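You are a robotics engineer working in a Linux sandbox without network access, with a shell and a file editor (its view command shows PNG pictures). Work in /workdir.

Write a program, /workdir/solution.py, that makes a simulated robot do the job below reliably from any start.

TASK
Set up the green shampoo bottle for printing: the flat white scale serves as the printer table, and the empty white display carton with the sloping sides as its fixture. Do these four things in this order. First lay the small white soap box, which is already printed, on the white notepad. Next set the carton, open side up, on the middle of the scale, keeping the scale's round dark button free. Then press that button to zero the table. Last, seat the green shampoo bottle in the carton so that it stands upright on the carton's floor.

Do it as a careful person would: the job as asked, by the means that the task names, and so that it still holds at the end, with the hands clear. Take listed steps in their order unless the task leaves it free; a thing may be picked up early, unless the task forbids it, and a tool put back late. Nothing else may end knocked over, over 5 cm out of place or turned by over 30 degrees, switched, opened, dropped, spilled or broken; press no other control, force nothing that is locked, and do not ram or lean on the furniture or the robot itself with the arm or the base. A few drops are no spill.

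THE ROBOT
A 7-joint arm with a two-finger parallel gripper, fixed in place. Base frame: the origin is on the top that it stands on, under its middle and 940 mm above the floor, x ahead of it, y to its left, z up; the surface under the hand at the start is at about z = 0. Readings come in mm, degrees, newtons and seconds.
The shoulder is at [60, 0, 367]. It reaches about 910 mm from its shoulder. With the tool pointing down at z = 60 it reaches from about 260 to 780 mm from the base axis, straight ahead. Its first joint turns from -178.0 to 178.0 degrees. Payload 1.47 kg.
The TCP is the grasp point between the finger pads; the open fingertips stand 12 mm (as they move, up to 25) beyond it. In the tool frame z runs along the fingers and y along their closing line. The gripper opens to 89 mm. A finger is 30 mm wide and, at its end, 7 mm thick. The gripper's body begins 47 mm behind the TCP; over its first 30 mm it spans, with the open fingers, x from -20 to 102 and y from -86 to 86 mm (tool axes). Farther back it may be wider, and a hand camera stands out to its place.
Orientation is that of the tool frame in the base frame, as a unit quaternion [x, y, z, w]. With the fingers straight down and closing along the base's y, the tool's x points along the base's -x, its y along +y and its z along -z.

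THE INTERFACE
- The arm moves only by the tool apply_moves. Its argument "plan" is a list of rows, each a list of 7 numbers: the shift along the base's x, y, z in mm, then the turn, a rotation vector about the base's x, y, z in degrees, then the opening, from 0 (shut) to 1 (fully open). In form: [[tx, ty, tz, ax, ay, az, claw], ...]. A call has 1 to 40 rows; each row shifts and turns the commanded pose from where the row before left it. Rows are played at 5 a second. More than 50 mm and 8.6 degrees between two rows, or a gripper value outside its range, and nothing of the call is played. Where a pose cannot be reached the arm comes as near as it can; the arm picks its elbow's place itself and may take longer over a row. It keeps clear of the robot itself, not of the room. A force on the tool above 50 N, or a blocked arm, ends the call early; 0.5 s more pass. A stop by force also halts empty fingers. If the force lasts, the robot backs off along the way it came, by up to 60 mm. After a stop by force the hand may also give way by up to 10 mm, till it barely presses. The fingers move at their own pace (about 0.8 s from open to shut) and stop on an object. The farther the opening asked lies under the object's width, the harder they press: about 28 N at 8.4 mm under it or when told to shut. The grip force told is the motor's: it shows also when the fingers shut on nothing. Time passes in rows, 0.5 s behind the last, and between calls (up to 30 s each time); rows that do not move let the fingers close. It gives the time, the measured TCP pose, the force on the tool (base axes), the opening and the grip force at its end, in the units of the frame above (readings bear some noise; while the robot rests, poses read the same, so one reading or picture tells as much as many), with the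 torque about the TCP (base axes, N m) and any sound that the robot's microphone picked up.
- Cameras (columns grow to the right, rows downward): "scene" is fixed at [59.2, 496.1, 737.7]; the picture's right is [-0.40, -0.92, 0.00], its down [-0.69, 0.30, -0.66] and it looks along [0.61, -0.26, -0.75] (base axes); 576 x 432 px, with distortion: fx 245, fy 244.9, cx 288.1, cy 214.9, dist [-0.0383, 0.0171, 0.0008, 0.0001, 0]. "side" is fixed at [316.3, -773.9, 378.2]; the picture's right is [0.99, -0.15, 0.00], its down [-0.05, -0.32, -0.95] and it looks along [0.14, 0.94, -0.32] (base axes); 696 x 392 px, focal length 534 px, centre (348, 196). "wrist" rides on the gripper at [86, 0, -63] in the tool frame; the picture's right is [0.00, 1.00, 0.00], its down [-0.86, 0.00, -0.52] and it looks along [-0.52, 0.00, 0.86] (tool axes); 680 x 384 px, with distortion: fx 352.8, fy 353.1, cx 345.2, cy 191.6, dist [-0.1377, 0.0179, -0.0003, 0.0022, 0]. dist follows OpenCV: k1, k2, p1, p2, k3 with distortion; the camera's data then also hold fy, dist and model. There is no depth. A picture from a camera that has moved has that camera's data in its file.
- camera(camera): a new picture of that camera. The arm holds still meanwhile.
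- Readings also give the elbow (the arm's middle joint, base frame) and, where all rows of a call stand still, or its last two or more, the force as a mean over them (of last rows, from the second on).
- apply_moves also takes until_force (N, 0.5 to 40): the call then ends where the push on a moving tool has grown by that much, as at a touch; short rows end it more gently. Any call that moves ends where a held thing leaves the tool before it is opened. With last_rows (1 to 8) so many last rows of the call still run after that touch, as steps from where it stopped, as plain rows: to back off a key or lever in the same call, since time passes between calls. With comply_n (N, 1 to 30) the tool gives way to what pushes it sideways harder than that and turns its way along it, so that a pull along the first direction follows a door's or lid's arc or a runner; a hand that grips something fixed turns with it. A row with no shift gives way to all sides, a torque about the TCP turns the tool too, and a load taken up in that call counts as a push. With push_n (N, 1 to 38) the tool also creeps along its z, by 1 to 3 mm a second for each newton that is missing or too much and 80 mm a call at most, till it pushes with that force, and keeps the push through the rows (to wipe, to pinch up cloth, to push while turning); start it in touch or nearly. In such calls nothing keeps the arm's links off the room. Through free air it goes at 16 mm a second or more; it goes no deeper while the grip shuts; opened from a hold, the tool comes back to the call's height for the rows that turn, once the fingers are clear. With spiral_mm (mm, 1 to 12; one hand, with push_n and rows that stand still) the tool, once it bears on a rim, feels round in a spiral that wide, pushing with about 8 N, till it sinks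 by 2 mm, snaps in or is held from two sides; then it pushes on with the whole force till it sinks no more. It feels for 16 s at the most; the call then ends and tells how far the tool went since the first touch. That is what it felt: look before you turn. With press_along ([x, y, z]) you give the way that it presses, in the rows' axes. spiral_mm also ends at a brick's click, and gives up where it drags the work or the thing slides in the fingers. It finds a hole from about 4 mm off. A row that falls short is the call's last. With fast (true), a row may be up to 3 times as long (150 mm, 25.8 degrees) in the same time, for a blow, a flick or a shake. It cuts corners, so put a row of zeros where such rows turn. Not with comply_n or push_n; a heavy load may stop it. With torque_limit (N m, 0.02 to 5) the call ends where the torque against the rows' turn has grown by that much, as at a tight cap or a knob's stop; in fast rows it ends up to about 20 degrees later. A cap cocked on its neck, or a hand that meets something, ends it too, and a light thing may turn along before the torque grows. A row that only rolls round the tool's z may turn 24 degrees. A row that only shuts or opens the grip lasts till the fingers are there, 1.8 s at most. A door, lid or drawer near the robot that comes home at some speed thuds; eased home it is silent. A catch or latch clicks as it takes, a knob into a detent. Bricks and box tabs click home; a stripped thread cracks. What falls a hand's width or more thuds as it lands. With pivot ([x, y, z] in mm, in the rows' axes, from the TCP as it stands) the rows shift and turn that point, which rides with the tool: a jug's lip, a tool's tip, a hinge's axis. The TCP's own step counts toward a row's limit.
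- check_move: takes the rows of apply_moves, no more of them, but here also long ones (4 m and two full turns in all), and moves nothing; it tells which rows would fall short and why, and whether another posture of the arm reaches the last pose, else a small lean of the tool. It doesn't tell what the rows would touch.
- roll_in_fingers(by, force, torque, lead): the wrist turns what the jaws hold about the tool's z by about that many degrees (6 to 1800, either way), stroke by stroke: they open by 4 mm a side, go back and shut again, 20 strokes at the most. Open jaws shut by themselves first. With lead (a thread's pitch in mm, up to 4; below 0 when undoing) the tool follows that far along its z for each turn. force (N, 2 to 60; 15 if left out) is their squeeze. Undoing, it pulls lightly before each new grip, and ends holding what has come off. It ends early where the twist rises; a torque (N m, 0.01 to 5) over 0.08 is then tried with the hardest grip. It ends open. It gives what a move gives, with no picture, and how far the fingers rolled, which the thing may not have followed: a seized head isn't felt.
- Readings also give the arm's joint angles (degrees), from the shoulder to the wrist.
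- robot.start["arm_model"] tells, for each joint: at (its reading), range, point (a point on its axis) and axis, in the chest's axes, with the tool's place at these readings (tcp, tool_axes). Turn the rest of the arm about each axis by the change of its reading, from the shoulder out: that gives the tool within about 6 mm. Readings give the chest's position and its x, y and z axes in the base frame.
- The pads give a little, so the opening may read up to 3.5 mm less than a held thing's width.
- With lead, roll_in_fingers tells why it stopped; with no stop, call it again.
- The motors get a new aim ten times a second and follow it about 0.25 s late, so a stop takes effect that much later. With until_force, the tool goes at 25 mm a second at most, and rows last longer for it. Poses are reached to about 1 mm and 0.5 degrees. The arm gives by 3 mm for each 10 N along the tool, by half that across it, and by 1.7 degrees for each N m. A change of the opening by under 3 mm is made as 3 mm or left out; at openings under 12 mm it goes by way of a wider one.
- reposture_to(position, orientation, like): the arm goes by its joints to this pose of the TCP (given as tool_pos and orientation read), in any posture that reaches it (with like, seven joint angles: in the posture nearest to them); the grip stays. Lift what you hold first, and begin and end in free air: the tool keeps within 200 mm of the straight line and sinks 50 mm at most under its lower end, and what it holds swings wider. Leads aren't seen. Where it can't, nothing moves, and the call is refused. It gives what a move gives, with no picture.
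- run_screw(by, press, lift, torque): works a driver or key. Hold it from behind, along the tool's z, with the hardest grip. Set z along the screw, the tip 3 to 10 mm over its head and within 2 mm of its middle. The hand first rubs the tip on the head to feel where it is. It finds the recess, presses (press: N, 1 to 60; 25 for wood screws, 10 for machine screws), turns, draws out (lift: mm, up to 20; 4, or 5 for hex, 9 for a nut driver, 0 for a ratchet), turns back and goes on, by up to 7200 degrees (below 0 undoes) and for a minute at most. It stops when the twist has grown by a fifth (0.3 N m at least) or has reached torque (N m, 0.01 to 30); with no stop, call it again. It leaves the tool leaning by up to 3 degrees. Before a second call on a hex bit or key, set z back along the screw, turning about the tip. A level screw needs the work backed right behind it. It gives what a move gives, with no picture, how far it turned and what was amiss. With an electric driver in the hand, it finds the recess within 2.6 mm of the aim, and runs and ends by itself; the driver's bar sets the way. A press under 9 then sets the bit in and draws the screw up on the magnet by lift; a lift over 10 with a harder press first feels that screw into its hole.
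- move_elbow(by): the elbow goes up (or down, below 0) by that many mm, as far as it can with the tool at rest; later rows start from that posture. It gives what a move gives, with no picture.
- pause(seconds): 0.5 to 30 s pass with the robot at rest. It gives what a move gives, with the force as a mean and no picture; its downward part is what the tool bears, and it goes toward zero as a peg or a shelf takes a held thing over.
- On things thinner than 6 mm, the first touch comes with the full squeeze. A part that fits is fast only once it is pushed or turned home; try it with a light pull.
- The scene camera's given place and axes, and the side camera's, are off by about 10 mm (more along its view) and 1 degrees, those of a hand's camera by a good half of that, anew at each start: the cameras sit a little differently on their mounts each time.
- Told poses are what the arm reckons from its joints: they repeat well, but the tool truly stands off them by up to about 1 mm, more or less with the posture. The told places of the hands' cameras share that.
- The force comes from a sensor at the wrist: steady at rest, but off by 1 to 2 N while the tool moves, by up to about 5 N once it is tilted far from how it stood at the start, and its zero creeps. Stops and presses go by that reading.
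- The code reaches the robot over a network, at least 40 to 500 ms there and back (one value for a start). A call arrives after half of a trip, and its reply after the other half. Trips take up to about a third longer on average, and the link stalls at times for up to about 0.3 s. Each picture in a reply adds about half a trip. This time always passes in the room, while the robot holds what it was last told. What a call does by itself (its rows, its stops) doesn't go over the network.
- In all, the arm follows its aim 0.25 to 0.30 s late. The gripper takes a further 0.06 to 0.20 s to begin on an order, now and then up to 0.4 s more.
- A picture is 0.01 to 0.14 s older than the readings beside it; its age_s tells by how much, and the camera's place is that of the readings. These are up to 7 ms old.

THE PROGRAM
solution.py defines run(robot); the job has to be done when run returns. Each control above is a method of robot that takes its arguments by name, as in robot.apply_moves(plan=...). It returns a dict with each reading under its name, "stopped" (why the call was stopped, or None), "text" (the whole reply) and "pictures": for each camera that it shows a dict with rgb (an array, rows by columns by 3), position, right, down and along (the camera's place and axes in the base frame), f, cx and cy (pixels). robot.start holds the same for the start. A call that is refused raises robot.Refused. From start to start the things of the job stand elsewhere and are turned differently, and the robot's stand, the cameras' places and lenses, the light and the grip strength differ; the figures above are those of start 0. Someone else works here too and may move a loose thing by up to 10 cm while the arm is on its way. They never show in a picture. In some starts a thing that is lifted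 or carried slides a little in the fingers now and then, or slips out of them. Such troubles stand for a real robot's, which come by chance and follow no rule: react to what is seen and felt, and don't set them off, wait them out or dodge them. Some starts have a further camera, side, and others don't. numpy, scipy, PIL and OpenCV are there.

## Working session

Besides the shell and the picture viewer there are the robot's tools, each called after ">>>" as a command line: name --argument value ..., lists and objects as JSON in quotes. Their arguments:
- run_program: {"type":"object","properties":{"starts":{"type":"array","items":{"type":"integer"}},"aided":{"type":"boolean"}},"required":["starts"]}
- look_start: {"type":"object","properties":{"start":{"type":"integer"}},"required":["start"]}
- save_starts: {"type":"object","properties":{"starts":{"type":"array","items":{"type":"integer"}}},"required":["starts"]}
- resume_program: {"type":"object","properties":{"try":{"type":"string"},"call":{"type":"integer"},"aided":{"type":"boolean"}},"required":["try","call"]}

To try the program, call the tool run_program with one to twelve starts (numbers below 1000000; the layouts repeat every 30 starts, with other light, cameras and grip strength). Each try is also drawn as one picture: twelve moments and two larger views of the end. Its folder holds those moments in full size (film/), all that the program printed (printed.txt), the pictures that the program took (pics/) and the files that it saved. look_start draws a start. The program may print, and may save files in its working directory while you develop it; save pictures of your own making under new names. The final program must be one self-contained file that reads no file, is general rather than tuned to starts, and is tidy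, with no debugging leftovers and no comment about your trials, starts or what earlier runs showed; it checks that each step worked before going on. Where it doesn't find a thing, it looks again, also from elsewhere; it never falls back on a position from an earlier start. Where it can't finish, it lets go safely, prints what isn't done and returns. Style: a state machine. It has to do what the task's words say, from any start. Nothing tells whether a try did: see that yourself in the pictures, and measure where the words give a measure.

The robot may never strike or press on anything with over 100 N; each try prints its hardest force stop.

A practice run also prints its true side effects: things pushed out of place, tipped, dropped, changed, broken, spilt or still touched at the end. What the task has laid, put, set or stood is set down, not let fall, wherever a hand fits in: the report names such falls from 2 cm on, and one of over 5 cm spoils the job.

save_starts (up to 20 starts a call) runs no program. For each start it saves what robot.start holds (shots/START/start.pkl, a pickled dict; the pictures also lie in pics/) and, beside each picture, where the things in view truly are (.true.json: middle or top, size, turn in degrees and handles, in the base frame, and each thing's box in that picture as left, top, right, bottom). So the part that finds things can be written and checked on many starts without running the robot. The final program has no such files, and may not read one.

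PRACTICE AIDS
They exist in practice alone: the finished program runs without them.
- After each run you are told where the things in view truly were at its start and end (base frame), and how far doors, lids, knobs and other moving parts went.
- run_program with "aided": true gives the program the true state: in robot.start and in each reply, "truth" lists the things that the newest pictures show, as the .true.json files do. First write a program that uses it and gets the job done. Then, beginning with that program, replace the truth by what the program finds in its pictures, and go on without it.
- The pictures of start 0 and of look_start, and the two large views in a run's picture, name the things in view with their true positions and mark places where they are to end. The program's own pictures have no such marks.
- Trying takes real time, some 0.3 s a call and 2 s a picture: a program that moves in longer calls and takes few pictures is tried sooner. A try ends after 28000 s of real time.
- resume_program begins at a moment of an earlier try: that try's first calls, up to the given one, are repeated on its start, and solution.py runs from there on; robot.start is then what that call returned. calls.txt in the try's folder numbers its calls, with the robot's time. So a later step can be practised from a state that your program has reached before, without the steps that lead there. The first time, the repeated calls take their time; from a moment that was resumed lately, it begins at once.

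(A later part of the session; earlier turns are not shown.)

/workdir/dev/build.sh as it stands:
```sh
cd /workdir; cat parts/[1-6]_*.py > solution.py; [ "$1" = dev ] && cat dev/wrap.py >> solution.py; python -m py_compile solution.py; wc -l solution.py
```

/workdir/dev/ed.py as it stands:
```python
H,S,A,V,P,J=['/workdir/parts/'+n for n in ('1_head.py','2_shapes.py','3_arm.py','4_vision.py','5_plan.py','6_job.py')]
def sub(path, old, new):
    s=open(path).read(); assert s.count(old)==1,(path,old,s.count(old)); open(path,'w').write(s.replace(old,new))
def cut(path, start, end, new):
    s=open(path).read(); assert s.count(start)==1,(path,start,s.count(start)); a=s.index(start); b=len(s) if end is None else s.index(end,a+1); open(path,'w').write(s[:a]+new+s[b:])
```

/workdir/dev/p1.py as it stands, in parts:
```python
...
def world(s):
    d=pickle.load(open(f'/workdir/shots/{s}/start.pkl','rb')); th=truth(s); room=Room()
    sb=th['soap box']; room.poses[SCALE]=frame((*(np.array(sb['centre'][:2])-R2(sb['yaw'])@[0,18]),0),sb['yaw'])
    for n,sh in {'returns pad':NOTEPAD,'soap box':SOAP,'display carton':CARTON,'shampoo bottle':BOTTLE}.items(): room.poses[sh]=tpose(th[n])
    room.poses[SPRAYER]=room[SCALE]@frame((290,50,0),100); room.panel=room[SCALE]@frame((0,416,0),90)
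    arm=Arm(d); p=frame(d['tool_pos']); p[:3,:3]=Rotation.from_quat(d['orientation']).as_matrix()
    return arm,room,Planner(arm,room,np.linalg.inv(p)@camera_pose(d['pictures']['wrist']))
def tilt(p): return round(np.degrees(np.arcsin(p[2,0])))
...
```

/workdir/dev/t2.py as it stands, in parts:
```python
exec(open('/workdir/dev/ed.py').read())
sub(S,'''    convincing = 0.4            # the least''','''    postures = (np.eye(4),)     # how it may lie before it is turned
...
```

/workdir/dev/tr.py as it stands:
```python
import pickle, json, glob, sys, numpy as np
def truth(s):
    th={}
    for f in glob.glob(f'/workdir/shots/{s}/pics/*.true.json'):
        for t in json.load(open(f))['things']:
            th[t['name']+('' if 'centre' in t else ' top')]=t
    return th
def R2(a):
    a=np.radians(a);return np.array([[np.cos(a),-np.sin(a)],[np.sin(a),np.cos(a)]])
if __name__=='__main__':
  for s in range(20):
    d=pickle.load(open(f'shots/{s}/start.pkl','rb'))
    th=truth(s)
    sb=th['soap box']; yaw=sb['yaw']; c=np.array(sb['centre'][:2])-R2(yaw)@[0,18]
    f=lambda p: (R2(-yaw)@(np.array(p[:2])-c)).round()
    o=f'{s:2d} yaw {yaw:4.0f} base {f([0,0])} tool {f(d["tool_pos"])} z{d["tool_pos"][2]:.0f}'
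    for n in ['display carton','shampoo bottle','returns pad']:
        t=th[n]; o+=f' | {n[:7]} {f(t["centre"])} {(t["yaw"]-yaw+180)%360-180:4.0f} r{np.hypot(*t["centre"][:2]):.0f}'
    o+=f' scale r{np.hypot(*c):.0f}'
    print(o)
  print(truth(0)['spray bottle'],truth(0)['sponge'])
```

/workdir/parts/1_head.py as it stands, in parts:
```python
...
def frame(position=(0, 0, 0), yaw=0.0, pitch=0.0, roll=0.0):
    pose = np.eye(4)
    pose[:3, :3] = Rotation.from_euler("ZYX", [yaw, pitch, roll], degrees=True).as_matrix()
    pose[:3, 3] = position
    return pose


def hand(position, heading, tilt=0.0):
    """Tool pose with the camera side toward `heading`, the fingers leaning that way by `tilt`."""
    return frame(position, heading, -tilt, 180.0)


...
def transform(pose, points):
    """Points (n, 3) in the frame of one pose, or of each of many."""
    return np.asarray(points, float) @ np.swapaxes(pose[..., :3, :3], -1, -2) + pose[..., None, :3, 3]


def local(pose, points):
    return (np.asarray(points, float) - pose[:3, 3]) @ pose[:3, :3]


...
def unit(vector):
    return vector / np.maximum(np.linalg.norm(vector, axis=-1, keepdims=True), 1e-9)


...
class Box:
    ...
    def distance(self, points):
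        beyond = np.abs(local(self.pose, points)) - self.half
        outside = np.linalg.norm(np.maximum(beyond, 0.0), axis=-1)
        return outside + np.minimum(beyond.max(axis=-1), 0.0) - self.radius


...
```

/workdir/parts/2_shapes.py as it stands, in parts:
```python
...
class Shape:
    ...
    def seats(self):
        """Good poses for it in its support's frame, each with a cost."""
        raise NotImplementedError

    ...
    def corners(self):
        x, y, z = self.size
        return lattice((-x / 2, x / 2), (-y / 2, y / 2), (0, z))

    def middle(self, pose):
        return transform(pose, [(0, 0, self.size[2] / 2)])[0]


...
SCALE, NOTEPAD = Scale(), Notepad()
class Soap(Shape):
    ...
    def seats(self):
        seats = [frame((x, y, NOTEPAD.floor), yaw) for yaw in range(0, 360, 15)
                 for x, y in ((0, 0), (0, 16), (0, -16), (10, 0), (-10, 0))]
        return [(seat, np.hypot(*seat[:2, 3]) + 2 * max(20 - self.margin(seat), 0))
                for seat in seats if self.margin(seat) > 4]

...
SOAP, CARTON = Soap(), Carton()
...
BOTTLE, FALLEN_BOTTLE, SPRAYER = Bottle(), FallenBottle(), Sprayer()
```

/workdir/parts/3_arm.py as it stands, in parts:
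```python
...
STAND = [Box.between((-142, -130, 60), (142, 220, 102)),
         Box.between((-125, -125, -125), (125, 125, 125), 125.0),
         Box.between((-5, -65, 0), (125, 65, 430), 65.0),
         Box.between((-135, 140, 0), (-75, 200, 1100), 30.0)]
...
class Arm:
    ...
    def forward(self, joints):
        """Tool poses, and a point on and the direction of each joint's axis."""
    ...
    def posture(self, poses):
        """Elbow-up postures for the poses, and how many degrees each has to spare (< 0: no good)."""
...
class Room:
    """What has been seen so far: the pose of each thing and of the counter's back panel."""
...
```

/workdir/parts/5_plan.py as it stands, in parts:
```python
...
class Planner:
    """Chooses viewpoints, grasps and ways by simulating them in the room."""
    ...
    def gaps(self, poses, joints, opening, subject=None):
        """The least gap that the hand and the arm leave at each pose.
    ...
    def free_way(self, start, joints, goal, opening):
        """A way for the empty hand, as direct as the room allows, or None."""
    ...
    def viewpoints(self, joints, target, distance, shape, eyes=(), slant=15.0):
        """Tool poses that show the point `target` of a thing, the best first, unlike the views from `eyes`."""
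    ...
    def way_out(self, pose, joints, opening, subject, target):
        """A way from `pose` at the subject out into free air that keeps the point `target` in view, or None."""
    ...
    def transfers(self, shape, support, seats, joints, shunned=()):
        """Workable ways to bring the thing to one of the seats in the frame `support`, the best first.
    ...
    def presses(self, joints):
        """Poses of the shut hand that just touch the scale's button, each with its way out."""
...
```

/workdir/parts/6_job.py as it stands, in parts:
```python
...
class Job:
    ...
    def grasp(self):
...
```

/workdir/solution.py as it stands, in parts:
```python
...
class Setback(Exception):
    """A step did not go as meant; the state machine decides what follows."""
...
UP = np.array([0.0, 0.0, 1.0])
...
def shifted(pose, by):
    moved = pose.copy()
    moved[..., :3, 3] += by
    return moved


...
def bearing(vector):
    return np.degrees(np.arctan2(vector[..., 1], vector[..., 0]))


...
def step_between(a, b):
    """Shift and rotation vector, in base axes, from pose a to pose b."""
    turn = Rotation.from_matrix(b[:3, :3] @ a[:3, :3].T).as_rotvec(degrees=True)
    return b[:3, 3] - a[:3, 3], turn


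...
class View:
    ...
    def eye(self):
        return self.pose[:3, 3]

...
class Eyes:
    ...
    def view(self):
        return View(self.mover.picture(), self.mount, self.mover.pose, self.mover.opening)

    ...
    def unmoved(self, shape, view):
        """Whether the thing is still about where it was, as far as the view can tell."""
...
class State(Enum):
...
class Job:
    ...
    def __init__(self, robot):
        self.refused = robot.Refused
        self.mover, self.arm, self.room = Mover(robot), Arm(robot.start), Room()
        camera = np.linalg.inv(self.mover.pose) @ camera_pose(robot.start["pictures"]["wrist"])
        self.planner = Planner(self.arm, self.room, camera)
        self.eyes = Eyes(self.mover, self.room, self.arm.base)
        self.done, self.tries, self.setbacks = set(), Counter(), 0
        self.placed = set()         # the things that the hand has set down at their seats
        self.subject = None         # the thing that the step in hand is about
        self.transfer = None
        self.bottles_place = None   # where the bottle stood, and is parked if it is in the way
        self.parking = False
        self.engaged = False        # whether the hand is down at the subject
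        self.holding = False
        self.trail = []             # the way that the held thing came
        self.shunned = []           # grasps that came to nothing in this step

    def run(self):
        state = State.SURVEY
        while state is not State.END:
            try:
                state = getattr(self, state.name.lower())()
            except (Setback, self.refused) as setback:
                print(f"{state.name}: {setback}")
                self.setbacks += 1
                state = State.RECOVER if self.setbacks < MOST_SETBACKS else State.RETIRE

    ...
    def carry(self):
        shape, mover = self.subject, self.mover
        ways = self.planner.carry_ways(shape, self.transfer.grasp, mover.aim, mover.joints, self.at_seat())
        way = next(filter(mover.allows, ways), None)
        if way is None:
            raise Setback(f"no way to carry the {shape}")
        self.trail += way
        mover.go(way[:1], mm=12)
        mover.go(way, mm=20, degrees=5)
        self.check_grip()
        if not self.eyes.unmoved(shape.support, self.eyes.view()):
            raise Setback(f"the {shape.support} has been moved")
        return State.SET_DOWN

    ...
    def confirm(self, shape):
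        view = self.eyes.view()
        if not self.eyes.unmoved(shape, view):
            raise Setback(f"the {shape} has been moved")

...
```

View /workdir/runs/018_start36/film.png

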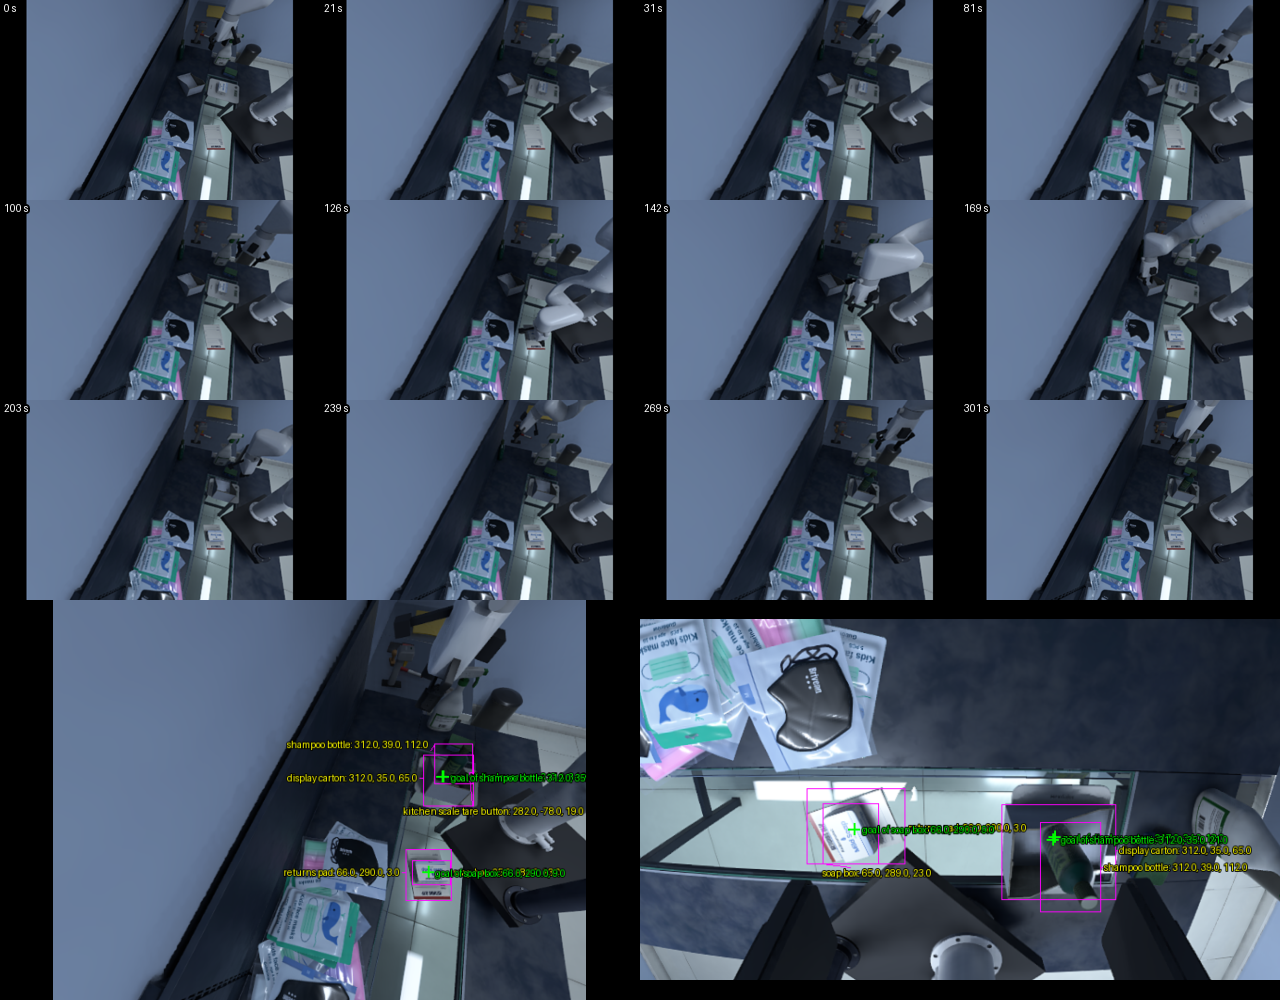

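```bash
cd /workdir && cat dev/p2.py | head -30; python dev/tr.py
```

```text
exec(open('/workdir/dev/p1.py').read().split("if __name__")[0])
arm,room,pl=world(6); print(room[BOTTLE][:3,3],room[CARTON][:3,3])
room.poses[CARTON]=room[SCALE]@CARTON.seats()[0][0]; room.poses[SOAP]=room[NOTEPAD]@frame((0,0,6))
G=BOTTLE.grasps(); P=room[BOTTLE]@np.array([g.pose for g in G]); j,sp=arm.posture(P); g=pl.gaps(P,j,58,BOTTLE); ob=room.obstacles(BOTTLE)
gf=clearance(placed_balls(P,finger_balls(58)),ob); gb=clearance(placed_balls(P,body_balls(58)),ob); gl=clearance(arm.link_balls(j),ob)
for i in np.argsort(-g)[:8]:
    print(round(bearing(P[i,:3,0])),tilt(P[i]),'spare',sp[i].round(),'gap',g[i].round(1),gf[i].round(1),gb[i].round(1),gl[i].round(1),j[i].round(),'own',clearance(placed_balls(G[i].pose, hand_balls(58)), BOTTLE.solids).round(1))
    clear=shifted(P[i],48*unit(-P[i][:3,2]+(0,0,1))); print('   ',pl.simulate(j[i],[P[i],clear],58,BOTTLE), pl.way_out(P[i],j[i],58,BOTTLE,BOTTLE.middle(room[BOTTLE])) is not None)
 0 yaw  -45 base [-500. -230.] tool [ -16. -150.] z234 | display [-134.  287.]   -1 r633 | shampoo [-20. 338.]   -1 r744 | returns [-395.   10.]  -32 r262 scale r550
 1 yaw  -45 base [-450. -230.] tool [-103.   75.] z289 | display [-16. 275.]  178 r666 | shampoo [168. 342.]   23 r843 | returns [-300.  -41.] -107 r242 scale r506
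 2 yaw    0 base [-450. -130.] tool [-324.  223.] z304 | display [-189.  278.]    8 r484 | shampoo [118. 225.]   -1 r670 | returns [-196.   18.]  119 r294 scale r468
 3 yaw    0 base [-450. -130.] tool [-204.  240.] z273 | display [ 71. 216.]  112 r625 | shampoo [-21. 359.]   23 r651 | returns [-200.   33.]  -85 r298 scale r468
 4 yaw  -45 base [-500. -230.] tool [ -84. -158.] z306 | display [-66. 304.]  138 r688 | shampoo [238. 192.]  -46 r850 | returns [-387.   21.]   90 r275 scale r550
 5 yaw  -90 base [-300. -230.] tool [-93. 248.] z331 | display [-99. 289.]  139 r557 | shampoo [196. 307.]  154 r731 | returns [-458.    9.]  -70 r287 scale r378
 6 yaw  -45 base [-200. -230.] tool [ -5. 154.] z266 | display [-23. 253.]  129 r515 | shampoo [229. 389.]  175 r753 | returns [-358.   21.]  109 r296 scale r305
 7 yaw    0 base [-450. -230.] tool [-14. -59.] z304 | display [-45. 240.]  169 r620 | shampoo [ 71. 298.]   84 r742 | returns [-191.  -39.]  -13 r322 scale r505
 8 yaw    0 base [-550.  -80.] tool [-190. -278.] z328 | display [ 50. 209.]   81 r666 | shampoo [ 94. 345.]  -26 r772 | returns [-237. -233.] -134 r348 scale r556
 9 yaw    0 base [-550.  -80.] tool [-239.  143.] z292 | display [-157.  239.]   81 r506 | shampoo [208. 175.] -101 r800 | returns [-264. -220.]    0 r318 scale r556
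10 yaw    0 base [-750.  -80.] tool [-216.  -73.] z227 | display [  2. 265.]   80 r827 | shampoo [117. 391.]  112 r987 | returns [-438.   48.]   97 r337 scale r754
11 yaw    0 base [-500. -130.] tool [  22. -243.] z230 | display [-102.  279.]   71 r571 | shampoo [236. 290.] -119 r847 | returns [-201. -215.]  -61 r311 scale r517
12 yaw    0 base [-450. -180.] tool [  4. -86.] z340 | display [-162.  264.] -108 r529 | shampoo [104. 180.]   46 r661 | returns [-184.   37.] -101 r343 scale r485
13 yaw    0 base [-400. -180.] tool [-54. 181.] z264 | display [-34. 267.]  -77 r578 | shampoo [162. 346.]   58 r770 | returns [-173.  -10.] -170 r284 scale r439
14 yaw    0 base [-450. -180.] tool [-236.  113.] z238 | display [-154.  277.]  -48 r544 | shampoo [222. 295.]  102 r823 | returns [-201. -168.]   71 r249 scale r485
15 yaw  -90 base [-200. -230.] tool [ 42. 237.] z303 | display [ 73. 260.]   64 r561 | shampoo [317. 316.]  175 r752 | returns [-322.  -31.]  159 r233 scale r305
16 yaw  -45 base [-500. -181.] tool [-286.  230.] z329 | display [-52. 326.]   82 r676 | shampoo [117. 362.]   26 r822 | returns [-263. -200.]   43 r238 scale r532
17 yaw  -45 base [-650.  -80.] tool [-154. -238.] z278 | display [-150.  274.] -112 r613 | shampoo [ 37. 181.]  -94 r735 | returns [-309. -222.] -168 r369 scale r655
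18 yaw    0 base [-500. -180.] tool [-234.  145.] z253 | display [  2. 269.]  112 r674 | shampoo [183. 242.]  -39 r803 | returns [-289.  -15.]  -18 r268 scale r531
19 yaw  -45 base [-450. -230.] tool [-387.  292.] z282 | display [-98. 292.]  118 r631 | shampoo [195. 258.]   22 r810 | returns [-301.   -9.] -109 r267 scale r506
{'name': 'spray bottle', 'centre': [757.0, -361.0, 135.0], 'size': [111.0, 58.0, 270.0], 'yaw': 55.0, 'tilt': 0, 'foot_top_z': [0.0, 270.0], 'box': [383, 107, 429, 165]} {'name': 'sponge', 'centre': [629.0, -354.0, 16.0], 'corners': [[649.0, -303.0, 3.0], [575.0, -355.0, 3.0], [610.0, -404.0, 17.0], [683.0, -352.0, 29.0]], 'top_z': 32.0, 'box': [399, 166, 425, 184]}
```

```bash
cd /workdir && cat > dev/p3.py <<'P'
exec(open('/workdir/dev/p1.py').read().split('if __name__')[0])
W=[world(s) for s in range(20)]
def synth(seed):
    rng=np.random.default_rng(seed)
    while True:
        k=int(rng.integers(20))
        if k==10: continue
        arm,r0,pl0=W[k]; room=Room(); room.poses=dict(r0.poses); room.panel=r0.panel; S=room[SCALE]
        room.poses[CARTON]=S@frame((rng.uniform(-190,75),rng.uniform(205,325),0),rng.uniform(0,360))
        room.poses[BOTTLE]=S@frame((rng.uniform(-25,320),rng.uniform(175,388),0))
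        a=rng.uniform(-100,110); n=frame((0,0,0),a)@frame((rng.uniform(235,370),0,0),rng.uniform(0,360)); room.poses[NOTEPAD]=n
        if np.linalg.norm(room[BOTTLE][:2,3])>860: continue
        if local(S,transform(room[CARTON],CARTON.corners()))[:,1].max()>412 or local(S,transform(room[CARTON],CARTON.corners()))[:,1].min()<120: continue
        if CARTON.outline.distance(local(room[CARTON],room[BOTTLE][:3,3]+(0,0,40)))<50: continue
        if np.linalg.norm((room[BOTTLE]-room[SPRAYER])[:2,3])<130: continue
        c=local(S,transform(n,NOTEPAD.corners()))
        if c[:,0].max()>-100 or not -240<local(S,n[:3,3])[1]<50: continue
        if STAND[0].distance(transform(n,NOTEPAD.corners())+(0,0,80)).min()<0 or STAND[0].distance(n[:3,3]+(0,0,80))<65: continue
        return k,arm,room,Planner(arm,room,pl0.camera)
def solve(seed):
    k,arm,room,pl=synth(seed); q=arm.posture(hand((450,0,400),0,20)[None])[0][0]; S=room[SCALE]
    o=f'{seed} L{k} b{local(S,room[BOTTLE][:3,3])[:2].round()} r{np.linalg.norm(room[BOTTLE][:2,3]-(60,0)):.0f} c{local(S,room[CARTON][:3,3])[:2].round()} n{room[NOTEPAD][:2,3].round()}'
    for sh in (SOAP,CARTON,BOTTLE):
        t0=time.time(); seats=sh.seats()
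        if sh is CARTON: seats=[(st,c+15*(S@st)[:3,1]@unit(room[BOTTLE][:3,3]-S[:3,3])) for st,c in seats]
        if not pl.viewpoints(q,sh.middle(room[sh]),330,sh): o+=f' | {sh} NOVIEW'
        tr=next(pl.transfers(sh,room[sh.support],seats,q),None)
        if tr is None: o+=f' | {sh} NONE {time.time()-t0:.0f}s'
        else:
            st=room[sh]@tr.grasp.pose; j=arm.posture(st[None])[0]
            o+=f' | t{tilt(tr.grasp.pose)} g{pl.gaps(st[None],j,tr.grasp.opening,sh)[0]:.0f}'
            if pl.free_way(arm.forward(q[None])[0][0],q,tr.way_out[1],tr.grasp.opening) is None: o+=' NOFREEWAY'
        room.poses[sh]=room[sh.support]@(tr.seat if tr else seats[0][0])
        if sh is CARTON and next(pl.presses(q),None) is None: o+=' press NONE'
    return o
if __name__=='__main__':
    for seed in eval(sys.argv[1]): print(solve(seed),flush=True)
P
export OMP_NUM_THREADS=1 OPENBLAS_NUM_THREADS=1; (timeout 560 python dev/p3.py "range(0,200,2)" > dev/o1.txt 2>&1 &) ; timeout 560 python dev/p3.py "range(1,200,2)" > dev/o2.txt 2>&1; cat dev/o1.txt dev/o2.txt | wc -l; grep -h NO dev/o1.txt dev/o2.txt; tail -n 2 dev/o1.txt
```

```text
153
150 L8 b[122. 342.] r743 c[-79. 232.] n[277. -55.] | t-15 g42 | t-15 g48 | t45 g46
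152 L14 b[275. 257.] r796 c[-35. 312.] n[223. 105.] | t-15 g42 | t-15 g41 | t30 g52
```

```bash
cd /workdir && cp -r parts dev/parts_018 && bash dev/build.sh && awk 'length>120{print FILENAME":"FNR": "$0}' parts/*.py; python -m pyflakes solution.py 2>&1 | head; python -m pycodestyle --max-line-length=120 solution.py 2>&1 | head -20; python - <<'P'
import re,ast,collections
s=open('/workdir/solution.py').read(); t=ast.parse(s)
words=collections.Counter(re.findall(r'[A-Za-z_]\w*',s))
names=set()
for n in ast.walk(t):
    if isinstance(n,(ast.FunctionDef,ast.ClassDef)): names.add(n.name)
    elif isinstance(n,ast.Name) and isinstance(n.ctx,ast.Store): names.add(n.id)
    elif isinstance(n,ast.Attribute) and isinstance(n.ctx,ast.Store): names.add(n.attr)
    elif isinstance(n,ast.alias): names.add(n.asname or n.name)
    elif isinstance(n,ast.arg): names.add(n.arg)
print([n for n in names if words[n]<2])
print([ (i+1,l) for i,l in enumerate(s.splitlines()) if l.startswith('# ----')])
for m in re.finditer(r'(\n+)# -----',s): print(len(m[1]),end=' ')
P
```

```text
1719 solution.py
parts/4_vision.py:253:     x = np.r_[mount[:3, 3], Rotation.from_matrix(mount[:3, :3]).as_rotvec(degrees=True), scale[:2, 3], bearing(scale[:3, 0])]
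parts/5_plan.py:181:                 ways.append((heights.max() + heights.mean() + 0.12 * bulge, shifted(track, np.outer(heights, (0, 0, 1)))))
parts/5_plan.py:204:         costs += [pick_costs[i] + cost + 0.06 * np.abs(drop - picks[i]).max() for (i, _, cost), drop in zip(pairs, drops)]
python3.13: No module named pyflakes
python3.13: No module named pycodestyle
['recover', '__str__', 'choose', 'review', '__contains__', 'retire', 'survey', 'set_down', 'approach', 'check', '__call__']
[(24, '# ---------------------------------------------------------------- geometry'), (135, '# ---------------------------------------------------------------- the things'), (450, '# ---------------------------------------------------------------- the arm and the room'), (712, '# ---------------------------------------------------------------- seeing'), (1116, '# ---------------------------------------------------------------- planning'), (1348, '# ---------------------------------------------------------------- the job')]
3 3 2 4 3 3 
```

```bash
cd /workdir && python - <<'P'
exec(open('dev/ed.py').read())
sub(V,'''    x = np.r_[mount[:3, 3], Rotation.from_matrix(mount[:3, :3]).as_rotvec(degrees=True), scale[:2, 3], bearing(scale[:3, 0])]
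''','''    x = np.r_[np.concatenate(step_between(np.eye(4), mount)), scale[:2, 3], bearing(scale[:3, 0])]
''')
sub(P,'''                ways.append((heights.max() + heights.mean() + 0.12 * bulge, shifted(track, np.outer(heights, (0, 0, 1)))))
''','''                ways.append((heights.max() + heights.mean() + 0.12 * bulge, shifted(track, np.outer(heights, UP))))
''')
sub(P,'''        costs += [pick_costs[i] + cost + 0.06 * np.abs(drop - picks[i]).max() for (i, _, cost), drop in zip(pairs, drops)]
''','''        costs += [pick_costs[i] + cost + 0.06 * np.abs(drop - picks[i]).max()
                  for (i, _, cost), drop in zip(pairs, drops)]
''')
sub(J,'''        self.refused = robot.Refused
''','')
sub(J,'''            except (Setback, self.refused) as setback:
                print(f"{state.name}: {setback}")''','''            except Exception as setback:    # whatever went wrong, the hand has to let go safely
                print(f"{state.name}: {setback}")''')
sub(J,'''        except (Setback, self.refused) as setback:
            print(f"{State.RETIRE.name}''','''        except Exception as setback:
            print(f"{State.RETIRE.name}''')
for name,doc in dict(survey="Look over the counter until everything is found.",
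  choose="Pick the first step that is not done.",
  plan="Look closely at the subject and at its support, and work out the transfer.",
  approach="Bring the open fingers round the subject, making sure on the way that it is still there.",
  grasp="Close the fingers; their opening tells whether they hold it.",
  carry="Take it low over the counter to above its seat.",
  set_down="Lower it by feel, let go and draw back.",
  check="See whether it sits as it should.",
  zero="Press the scale's button and read the display.",
  review="See whether every step still holds.",
  recover="Free the hand, so that the step can begin anew.").items():
    sub(J,f'    def {name}(self):\n',f'    def {name}(self):\n        """{doc}"""\n')
sub(J,'''        view = self.eyes.view()
        if not self.eyes.unmoved(shape, view):
''','''        if not self.eyes.unmoved(shape, self.eyes.view()):
''')
sub(J,'''        if not self.eyes.unmoved(shape.support, self.eyes.view()):
            raise Setback(f"the {shape.support} has been moved")
''','''        self.confirm(shape.support)
''')
for p in (S,A,V,P,J):
    s=open(p).read(); open(p,'w').write('\n\n'+s.strip('\n')+'\n')
P
bash dev/build.sh; awk 'length>120' solution.py; grep -nE "open\(|pickle|truth|start[0-9]|TODO|debug" solution.py; sed -n '/^class Bottle/,/^class Sprayer/p' solution.py; sed -n '/^class Job/,/# ---- what holds/p' solution.py
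```

```text
1728 solution.py
class Bottle(Shape):
    name, size, wariness = "shampoo bottle", (58.0, 45.0, 182.0), 8.0
    solids = (Box.between((-29, -29, -20), (29, 29, 146), 26.0), Box.between((-12, -12, 120), (12, 12, 184), 9.0))
    rests_on, support = (SCALE, NOTEPAD, CARTON), CARTON
    yaws = (0,)
    convincing = 0.5
    touch = 6.0
    balls = np.r_[np.c_[circle((0, 0, 9), 20, 8)[:, :3], np.full(8, 9.0)],
                  [(0, 0, z, 29) for z in (30, 52, 74, 96, 118)]]
    top = circle((0, 0, 181.5), 11.8, 16)
    marks = (Cue("olive", 0.3, np.concatenate([circle((0, 0, z), 8.5, 6)[:, :3] for z in (156, 168, 179)])),
             Cue("green", 0.2, np.concatenate([circle((0, 0, z), 18, 4)[:, :3] for z in range(20, 130, 15)])))

    def form(self, pose):
        return FALLEN_BOTTLE if pose[2, 2] < 0.94 else BOTTLE

    def cues(self, eye):
        return (Cue("edge", 0.5, np.r_[self.top, flanks(eye, ((12, 151), (12, 181)))]), *self.marks)

    def hidden(self, eye, points):
        return np.zeros(len(points), bool)

    def grasps(self):
        return [pinch((0, 0, 151), heading, tilt, 24.0, 58.0, 10.0 * (tilt < 0))
                for heading in np.arange(0, 360, 7.5) for tilt in (0, 15, 30, 45, 60, 70, -15, -30, -45)]

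    def seats(self):
        return [(frame((0, 0, CARTON.floor), yaw), 0.0) for yaw in range(0, 360, 15)]

    def misfit(self, seat):
        return np.abs(seat[:2, 3] / (22.0, 35.0)).max()


class FallenBottle(Bottle):
    """The shampoo bottle when it lies or leans somewhere after a slip."""
    yaws = range(0, 360, 8)
    convincing = 0.57
    postures = tuple(frame((0, 0, height), pitch=tilt) @ frame((0, 0, -91))
                     for height, tilt in ((23, 90), (42, 87), (66, 76), (85, 55), (100, 35)))
    body = np.concatenate([circle((0, 0, z), 16, 4)[:, :3] for z in range(12, 130, 12)])

    def cues(self, eye):
        ends = np.r_[circle((0, 0, 2), 24, 20), self.top]
        return (Cue("edge", 0.3, flanks(eye, ((27, 6), (28, 124), (14, 146)), 9.0)),
                Cue("edge", 0.15, flanks(eye, ((12, 154), (12, 181)))),
                Cue("edge", 0.15, ends[unit(ends[:, :2]) @ unit(eye[:2]) > 0.3]),
                Cue("olive", 0.2, self.marks[0].points), Cue("green", 0.2, self.body))

    def grasps(self):
        """By the cap, with the fingers coming from the side that lies uppermost."""
        return [pinch((-5, 0, 151), heading + skew, tilt, 24.0, 58.0, abs(skew) / 2) for skew in (0, -15, 15)
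                for heading, tilt in ((180, -35), (180, -45), (180, -55), (180, -65), (0, 75), (0, 85))]

    def righting(self, pose, spin):
        """The poses by which it is stood up over its foot, and turned by `spin` as it rises."""
        axis, radius = pose[:3, 2], self.size[1] / 2
        turn = angle_between(axis, UP) * unit(np.cross(axis, UP))
        poses = []
        for share in np.linspace(0.0, 1.0, 17):
            risen = shifted(pose, share * radius * axis * (1, 1, 0))
            risen[:3, :3] = (Rotation.from_rotvec(spin * share ** 2 * UP, degrees=True)
                             * Rotation.from_rotvec(share * turn, degrees=True)).as_matrix() @ pose[:3, :3]
            poses.append(shifted(risen, (8.0 + radius * (np.hypot(*risen[:2, 2]) - np.hypot(*axis[:2]))) * UP))
        return np.array(poses)

    def misfit(self, seat):
        return np.inf


class Sprayer(Shape):
class Job:
    """The state machine. Each state is a method that returns the next state or raises a Setback."""

    def __init__(self, robot):
        self.mover, self.arm, self.room = Mover(robot), Arm(robot.start), Room()
        camera = np.linalg.inv(self.mover.pose) @ camera_pose(robot.start["pictures"]["wrist"])
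        self.planner = Planner(self.arm, self.room, camera)
        self.eyes = Eyes(self.mover, self.room, self.arm.base)
        self.done, self.tries, self.setbacks = set(), Counter(), 0
        self.placed = set()         # the things that the hand has set down at their seats
        self.subject = None         # the thing that the step in hand is about
        self.transfer = None
        self.bottles_place = None   # where the bottle stood, and is parked if it is in the way
        self.parking = False
        self.engaged = False        # whether the hand is down at the subject
        self.holding = False
        self.trail = []             # the way that the held thing came
        self.shunned = []           # grasps that came to nothing in this step

    def run(self):
        state = State.SURVEY
        while state is not State.END:
            try:
                state = getattr(self, state.name.lower())()
            except Exception as setback:    # whatever went wrong, the hand has to let go safely
                print(f"{state.name}: {setback}")
                self.setbacks += 1
                state = State.RECOVER if self.setbacks < MOST_SETBACKS else State.RETIRE

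    # ---- states

    def survey(self):
        """Look over the counter until everything is found."""
        for rings in SWEEPS:
            views = self.sweep(rings)
            self.eyes.take_stock(views)
            if all(shape in self.room for shape in (*NEEDED, SPRAYER)) and self.room.panel is not None:
                break
        lacking = [shape.name for shape in NEEDED if shape not in self.room]
        if lacking:
            raise Setback("not found: " + ", ".join(lacking))
        close = self.locate(SCALE)
        self.eyes.align(views + close, self.room[SCALE])
        return State.CHOOSE

    def choose(self):
        """Pick the first step that is not done."""
        if any(shape not in self.room for shape in NEEDED):
            self.tries[State.SURVEY] += 1
            return State.SURVEY if self.tries[State.SURVEY] < 2 else State.RETIRE
        self.drop_undone()
        self.subject = next((shape for shape in STEPS if shape not in self.done), None)
        if self.subject is None:
            return State.REVIEW
        bottle_is_up = self.bottles_place is not None and self.room[BOTTLE][2, 3] > CARTON.floor / 2
        self.parking = bottle_is_up and self.subject in (CARTON, SCALE)
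        if self.parking:
            self.subject = BOTTLE
        self.tries[self.subject] += 1
        if self.tries[self.subject] > TRIES_PER_STEP:
            return State.RETIRE
        return State.ZERO if self.subject is SCALE else State.PLAN

    def plan(self):
        """Look closely at the subject and at its support, and work out the transfer."""
        shape = self.subject
        self.locate(shape.support)
        self.locate(shape)
        if self.drop_undone():
            return State.CHOOSE
        if shape in self.placed and not self.parking and self.room.misfit(shape) <= 1.0:
            self.done.add(shape)
            return State.CHOOSE
        support, seats = self.destination(), shape.seats()
        if shape is CARTON:     # its low front is the bottle's way in
            toward = unit(self.room[BOTTLE][:3, 3] - support[:3, 3])
            seats = [(seat, cost + 15.0 * (support @ seat)[:3, 1] @ toward) for seat, cost in seats]
        self.transfer = next(self.planner.transfers(shape, support, seats, self.mover.joints, self.shunned), None)
        if self.transfer is None:
            self.tries[shape] += 3
            raise Setback(f"no way to bring the {shape} to the {shape.support}")
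        return State.APPROACH

    def approach(self):
        """Bring the open fingers round the subject, making sure on the way that it is still there."""
        near, hover = self.transfer.way_out
        self.shunned.append(self.at_subject())
        if not self.travel(hover, self.transfer.grasp.opening):
            raise Setback(f"no clear way to the {self.subject}")
        self.confirm(self.subject)
        self.engaged = True
        self.mover.go([near], mm=25)
        self.confirm(self.subject)
        self.mover.go([self.at_subject()], mm=8, until_force=8)
        return State.GRASP

    def grasp(self):
        """Close the fingers; their opening tells whether they hold it."""
        self.mover.set_grip(0.0)
        if not self.grips():
            raise Setback(f"the fingers did not close on the {self.subject}")
        if self.subject is BOTTLE and self.bottles_place is None:
            self.bottles_place = self.room[BOTTLE]
        self.placed.discard(self.subject)
        self.holding, self.trail = True, [self.mover.aim]
        return State.CARRY

    def carry(self):
        """Take it low over the counter to above its seat."""
        shape, mover = self.subject, self.mover
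        ways = self.planner.carry_ways(shape, self.transfer.grasp, mover.aim, mover.joints, self.at_seat())
        way = next(filter(mover.allows, ways), None)
        if way is None:
            raise Setback(f"no way to carry the {shape}")
        self.trail += way
        mover.go(way[:1], mm=12)
        mover.go(way, mm=20, degrees=5)
        self.check_grip()
        self.confirm(shape.support)
        return State.SET_DOWN

    def set_down(self):
        """Lower it by feel, let go and draw back."""
        height = self.lower(self.at_seat())
        self.check_grip()
        if height > DEEPEST_SAG:
            raise Setback(f"something is under the {self.subject}")
        self.release()
        self.placed.add(self.subject)
        self.withdraw()
        return State.CHECK

    def check(self):
        """See whether it sits as it should."""
        shape = self.subject
        views = self.locate(shape)
        self.eyes.find(shape.support, views)
        if not self.parking:
            if self.room.misfit(shape) > 1.0:
                raise Setback(f"the {shape} does not sit well on the {shape.support}")
            self.done.add(shape)
        self.shunned.clear()
        return State.CHOOSE

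    def zero(self):
        """Press the scale's button and read the display."""
        mover = self.mover
        if self.tries[SCALE] > 1:
            self.locate(SCALE)
        touch, way = next(self.planner.presses(mover.joints), (None, None))
        if touch is None or not self.travel(way[-1], 0.0):
            raise Setback("no clear way to the scale's button")
        in_scale = np.linalg.inv(self.room[SCALE]) @ touch
        self.confirm(SCALE)
        touch = self.room[SCALE] @ in_scale
        self.engaged = True
        mover.go([way[0], shifted(touch, (0, 0, 8))], mm=15)
        mover.follow([shifted(touch, (0, 0, -9))], mm=1.2, until_force=min(6 + 3 * self.tries[SCALE], 18))
        mover.go([shifted(touch, (0, 0, 8)), *way], mm=15)
        self.engaged = False
        if not self.shows_zero():
            raise Setback("the scale does not show zero")
        self.done.add(SCALE)
        return State.CHOOSE

    def review(self):
        """See whether every step still holds."""
        for shape in (SOAP, CARTON):
            views = self.locate(shape)
            self.eyes.find(shape.support, views)
        self.eyes.find(BOTTLE, views)
        return State.CHOOSE if self.drop_undone() else State.RETIRE

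    def recover(self):
        """Free the hand, so that the step can begin anew."""
        self.let_go()
        return State.CHOOSE

    def retire(self):
        """Take the hand well clear, and tell how the job stands."""
        try:
            self.let_go()
            self.travel(self.arm.outlook(400, 460, 10, bearing(self.mover.aim[:3, 3] - self.arm.base)))
        except Exception as setback:
            print(f"{State.RETIRE.name}: {setback}")
        undone = [words for shape, words in STEPS.items() if shape not in self.done]
        print("Not done: " + "; ".join(undone) + "." if undone else "Done.")
        return State.END

    # ---- what holds
```

>>> run_program --starts '[20,21,22,23]'

```text
start 20: the program ran to its end; ended at 320 s after 188 calls; force stops 0; side effects: none; picture: runs/019_start20/film.png
truly, at the start (base frame, mm): soap box middle [550.0, 98.0, 35.0], turned 0.0 degrees; returns pad middle [257.0, 89.0, 3.0], turned -113.0 degrees; display carton middle [577.0, 327.0, 48.0], turned -24.0 degrees; kitchen scale pan top [550.0, 98.0, 18.0], turned 0.0 degrees; kitchen scale tare button middle [605.0, -6.0, 19.0], slid to -0.0 (shut 0.0, open 2.0); shampoo bottle middle [790.0, 431.0, 91.0], turned 154.0 degrees; display carton top [577.0, 327.0, 3.0], turned -24.0 degrees; kitchen scale middle [550.0, 80.0, 9.0], turned 0.0 degrees; sponge middle [745.0, 45.0, 16.0]; spray bottle trigger middle [846.0, 94.0, 225.0], turned to -0.0 degrees (shut 0.0, open 20.0)
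truly, at the end (base frame, mm): soap box middle [257.0, 90.0, 23.0], turned -23.0 degrees; returns pad middle [257.0, 89.0, 3.0], turned -113.0 degrees; display carton middle [554.0, 99.0, 65.0], turned 90.0 degrees; kitchen scale pan top [550.0, 98.0, 18.0], turned 0.0 degrees; kitchen scale tare button middle [605.0, -6.0, 19.0], slid to -0.0 (shut 0.0, open 2.0); shampoo bottle middle [556.0, 100.0, 112.0], turned -147.0 degrees; display carton top [554.0, 99.0, 21.0], turned 90.0 degrees
truly, parts that move: kitchen scale tare button slides from 0 (shut) to 2 (open) mm: -0 at the start, -0 to 1.6 on the way, -0 at the end; spray bottle trigger turns from 0 (shut) to 20 (open) degrees: -0 at the start, -0 to -0 on the way, -0 at the end; barcode scanner trigger turns from 0 (shut) to 12 (open) degrees: -0 at the start, -0 to -0 on the way, -0 at the end
CARRY: stopped in row 11: the held thing left the tool; the commanded pose is now the measured one
Done.

start 21: the program ran to its end; ended at 294 s after 169 calls; force stops 0; side effects: none; picture: runs/019_start21/film.png
truly, at the start (base frame, mm): soap box middle [494.0, -143.0, 35.0], turned -45.0 degrees; returns pad middle [178.0, -183.0, 3.0], turned -176.0 degrees; display carton middle [640.0, 18.0, 48.0], turned -126.0 degrees; kitchen scale pan top [494.0, -143.0, 18.0], turned -45.0 degrees; kitchen scale tare button middle [459.0, -255.0, 19.0], slid to -0.0 (shut 0.0, open 2.0); shampoo bottle middle [825.0, -143.0, 91.0], turned -23.0 degrees; display carton top [640.0, 18.0, 3.0], turned -126.0 degrees; black cloth mask pack middle [359.0, 300.0, 27.0], turned 54.0 degrees; kids mask pack middle [399.0, 289.0, 6.0], turned 121.0 degrees; pink and green mask pack middle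 [393.0, 329.0, 22.0], turned 151.0 degrees; kitchen scale middle [481.0, -155.0, 9.0], turned -45.0 degrees; kids mask pack middle [304.0, 449.0, 45.0], turned 71.0 degrees; kids mask pack middle [257.0, 468.0, 67.0], turned 142.0 degrees; black cloth mask pack middle [259.0, 452.0, 31.0], turned 103.0 degrees
truly, at the end (base frame, mm): soap box middle [178.0, -183.0, 23.0], turned -85.0 degrees; returns pad middle [178.0, -183.0, 3.0], turned -176.0 degrees; display carton middle [492.0, -144.0, 65.0], turned 45.0 degrees; kitchen scale pan top [494.0, -143.0, 18.0], turned -45.0 degrees; kitchen scale tare button middle [459.0, -255.0, 19.0], slid to -0.0 (shut 0.0, open 2.0); shampoo bottle middle [492.0, -143.0, 112.0], turned 22.0 degrees; display carton top [492.0, -144.0, 21.0], turned 45.0 degrees; spray bottle trigger middle [700.0, -355.0, 225.0], turned to -0.0 degrees (shut 0.0, open 20.0)
truly, parts that move: kitchen scale tare button slides from 0 (shut) to 2 (open) mm: -0 at the start, -0 to 1.6 on the way, -0 at the end; spray bottle trigger turns from 0 (shut) to 20 (open) degrees: -0 at the start, -0 to -0 on the way, -0 at the end; barcode scanner trigger turns from 0 (shut) to 12 (open) degrees: -0 at the start, -0 to -0 on the way, -0 at the end
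Done.

start 22: the program ran to its end; ended at 410 s after 238 calls; force stops 0; side effects: none; picture: runs/019_start22/film.png
truly, at the start (base frame, mm): soap box middle [458.0, -107.0, 35.0], turned -45.0 degrees; returns pad middle [208.0, 154.0, 3.0], turned -148.0 degrees; display carton middle [690.0, 67.0, 48.0], turned -147.0 degrees; kitchen scale pan top [458.0, -107.0, 18.0], turned -45.0 degrees; kitchen scale tare button middle [424.0, -220.0, 19.0], slid to -0.0 (shut 0.0, open 2.0); shampoo bottle middle [754.0, -175.0, 91.0], turned 143.0 degrees; display carton top [690.0, 67.0, 3.0], turned -147.0 degrees; black cloth mask pack middle [323.0, 335.0, 27.0], turned 54.0 degrees; kids mask pack middle [364.0, 324.0, 6.0], turned 121.0 degrees; kitchen scale middle [446.0, -120.0, 9.0], turned -45.0 degrees; pink and green mask pack middle [357.0, 364.0, 22.0], turned 151.0 degrees
truly, at the end (base frame, mm): soap box middle [207.0, 158.0, 23.0], turned 31.0 degrees; returns pad middle [208.0, 154.0, 3.0], turned -148.0 degrees; display carton middle [456.0, -107.0, 65.0], turned 45.0 degrees; kitchen scale pan top [458.0, -107.0, 18.0], turned -45.0 degrees; kitchen scale tare button middle [424.0, -220.0, 19.0], slid to -0.0 (shut 0.0, open 2.0); shampoo bottle middle [455.0, -105.0, 112.0], turned 96.0 degrees; display carton top [456.0, -107.0, 21.0], turned 45.0 degrees
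truly, parts that move: kitchen scale tare button slides from 0 (shut) to 2 (open) mm: -0 at the start, -0 to 1.6 on the way, -0 at the end; spray bottle trigger turns from 0 (shut) to 20 (open) degrees: -0 at the start, -0 to -0 on the way, -0 at the end; barcode scanner trigger turns from 0 (shut) to 12 (open) degrees: -0 at the start, -0 to -0 on the way, -0 at the end
APPROACH: the soap box has been moved
CARRY: stopped in row 16: the held thing left the tool; the commanded pose is now the measured one
CARRY: stopped in row 5: the held thing left the tool; the commanded pose is now the measured one
Done.

start 23: the program ran to its end; ended at 318 s after 181 calls; force stops 0; side effects: none; picture: runs/019_start23/film.png
truly, at the start (base frame, mm): soap box middle [500.0, 248.0, 35.0], turned 0.0 degrees; returns pad middle [267.0, 195.0, 3.0], turned 64.0 degrees; display carton middle [314.0, 532.0, 48.0], turned 174.0 degrees; kitchen scale pan top [500.0, 248.0, 18.0], turned 0.0 degrees; kitchen scale tare button middle [555.0, 144.0, 19.0], slid to -0.0 (shut 0.0, open 2.0); shampoo bottle middle [613.0, 478.0, 91.0], turned 139.0 degrees; display carton top [314.0, 532.0, 3.0], turned 174.0 degrees; kitchen scale middle [500.0, 230.0, 9.0], turned 0.0 degrees; spray bottle trigger middle [796.0, 244.0, 225.0], turned to -0.0 degrees (shut 0.0, open 20.0); sponge middle [695.0, 195.0, 16.0]; spray bottle middle [790.0, 280.0, 135.0], turned 100.0 degrees
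truly, at the end (base frame, mm): soap box middle [266.0, 194.0, 23.0], turned -26.0 degrees; returns pad middle [267.0, 195.0, 3.0], turned 64.0 degrees; display carton middle [499.0, 246.0, 65.0], turned 90.0 degrees; kitchen scale pan top [500.0, 248.0, 18.0], turned 0.0 degrees; kitchen scale tare button middle [555.0, 144.0, 19.0], slid to -0.0 (shut 0.0, open 2.0); shampoo bottle middle [499.0, 245.0, 112.0], turned 80.0 degrees; display carton top [499.0, 246.0, 21.0], turned 90.0 degrees; spray bottle trigger middle [796.0, 244.0, 225.0], turned to -0.0 degrees (shut 0.0, open 20.0)
truly, parts that move: kitchen scale tare button slides from 0 (shut) to 2 (open) mm: -0 at the start, -0 to 1.6 on the way, -0 at the end; spray bottle trigger turns from 0 (shut) to 20 (open) degrees: -0 at the start, -0 to -0 on the way, -0 at the end
APPROACH: the soap box has been moved
Done.
```

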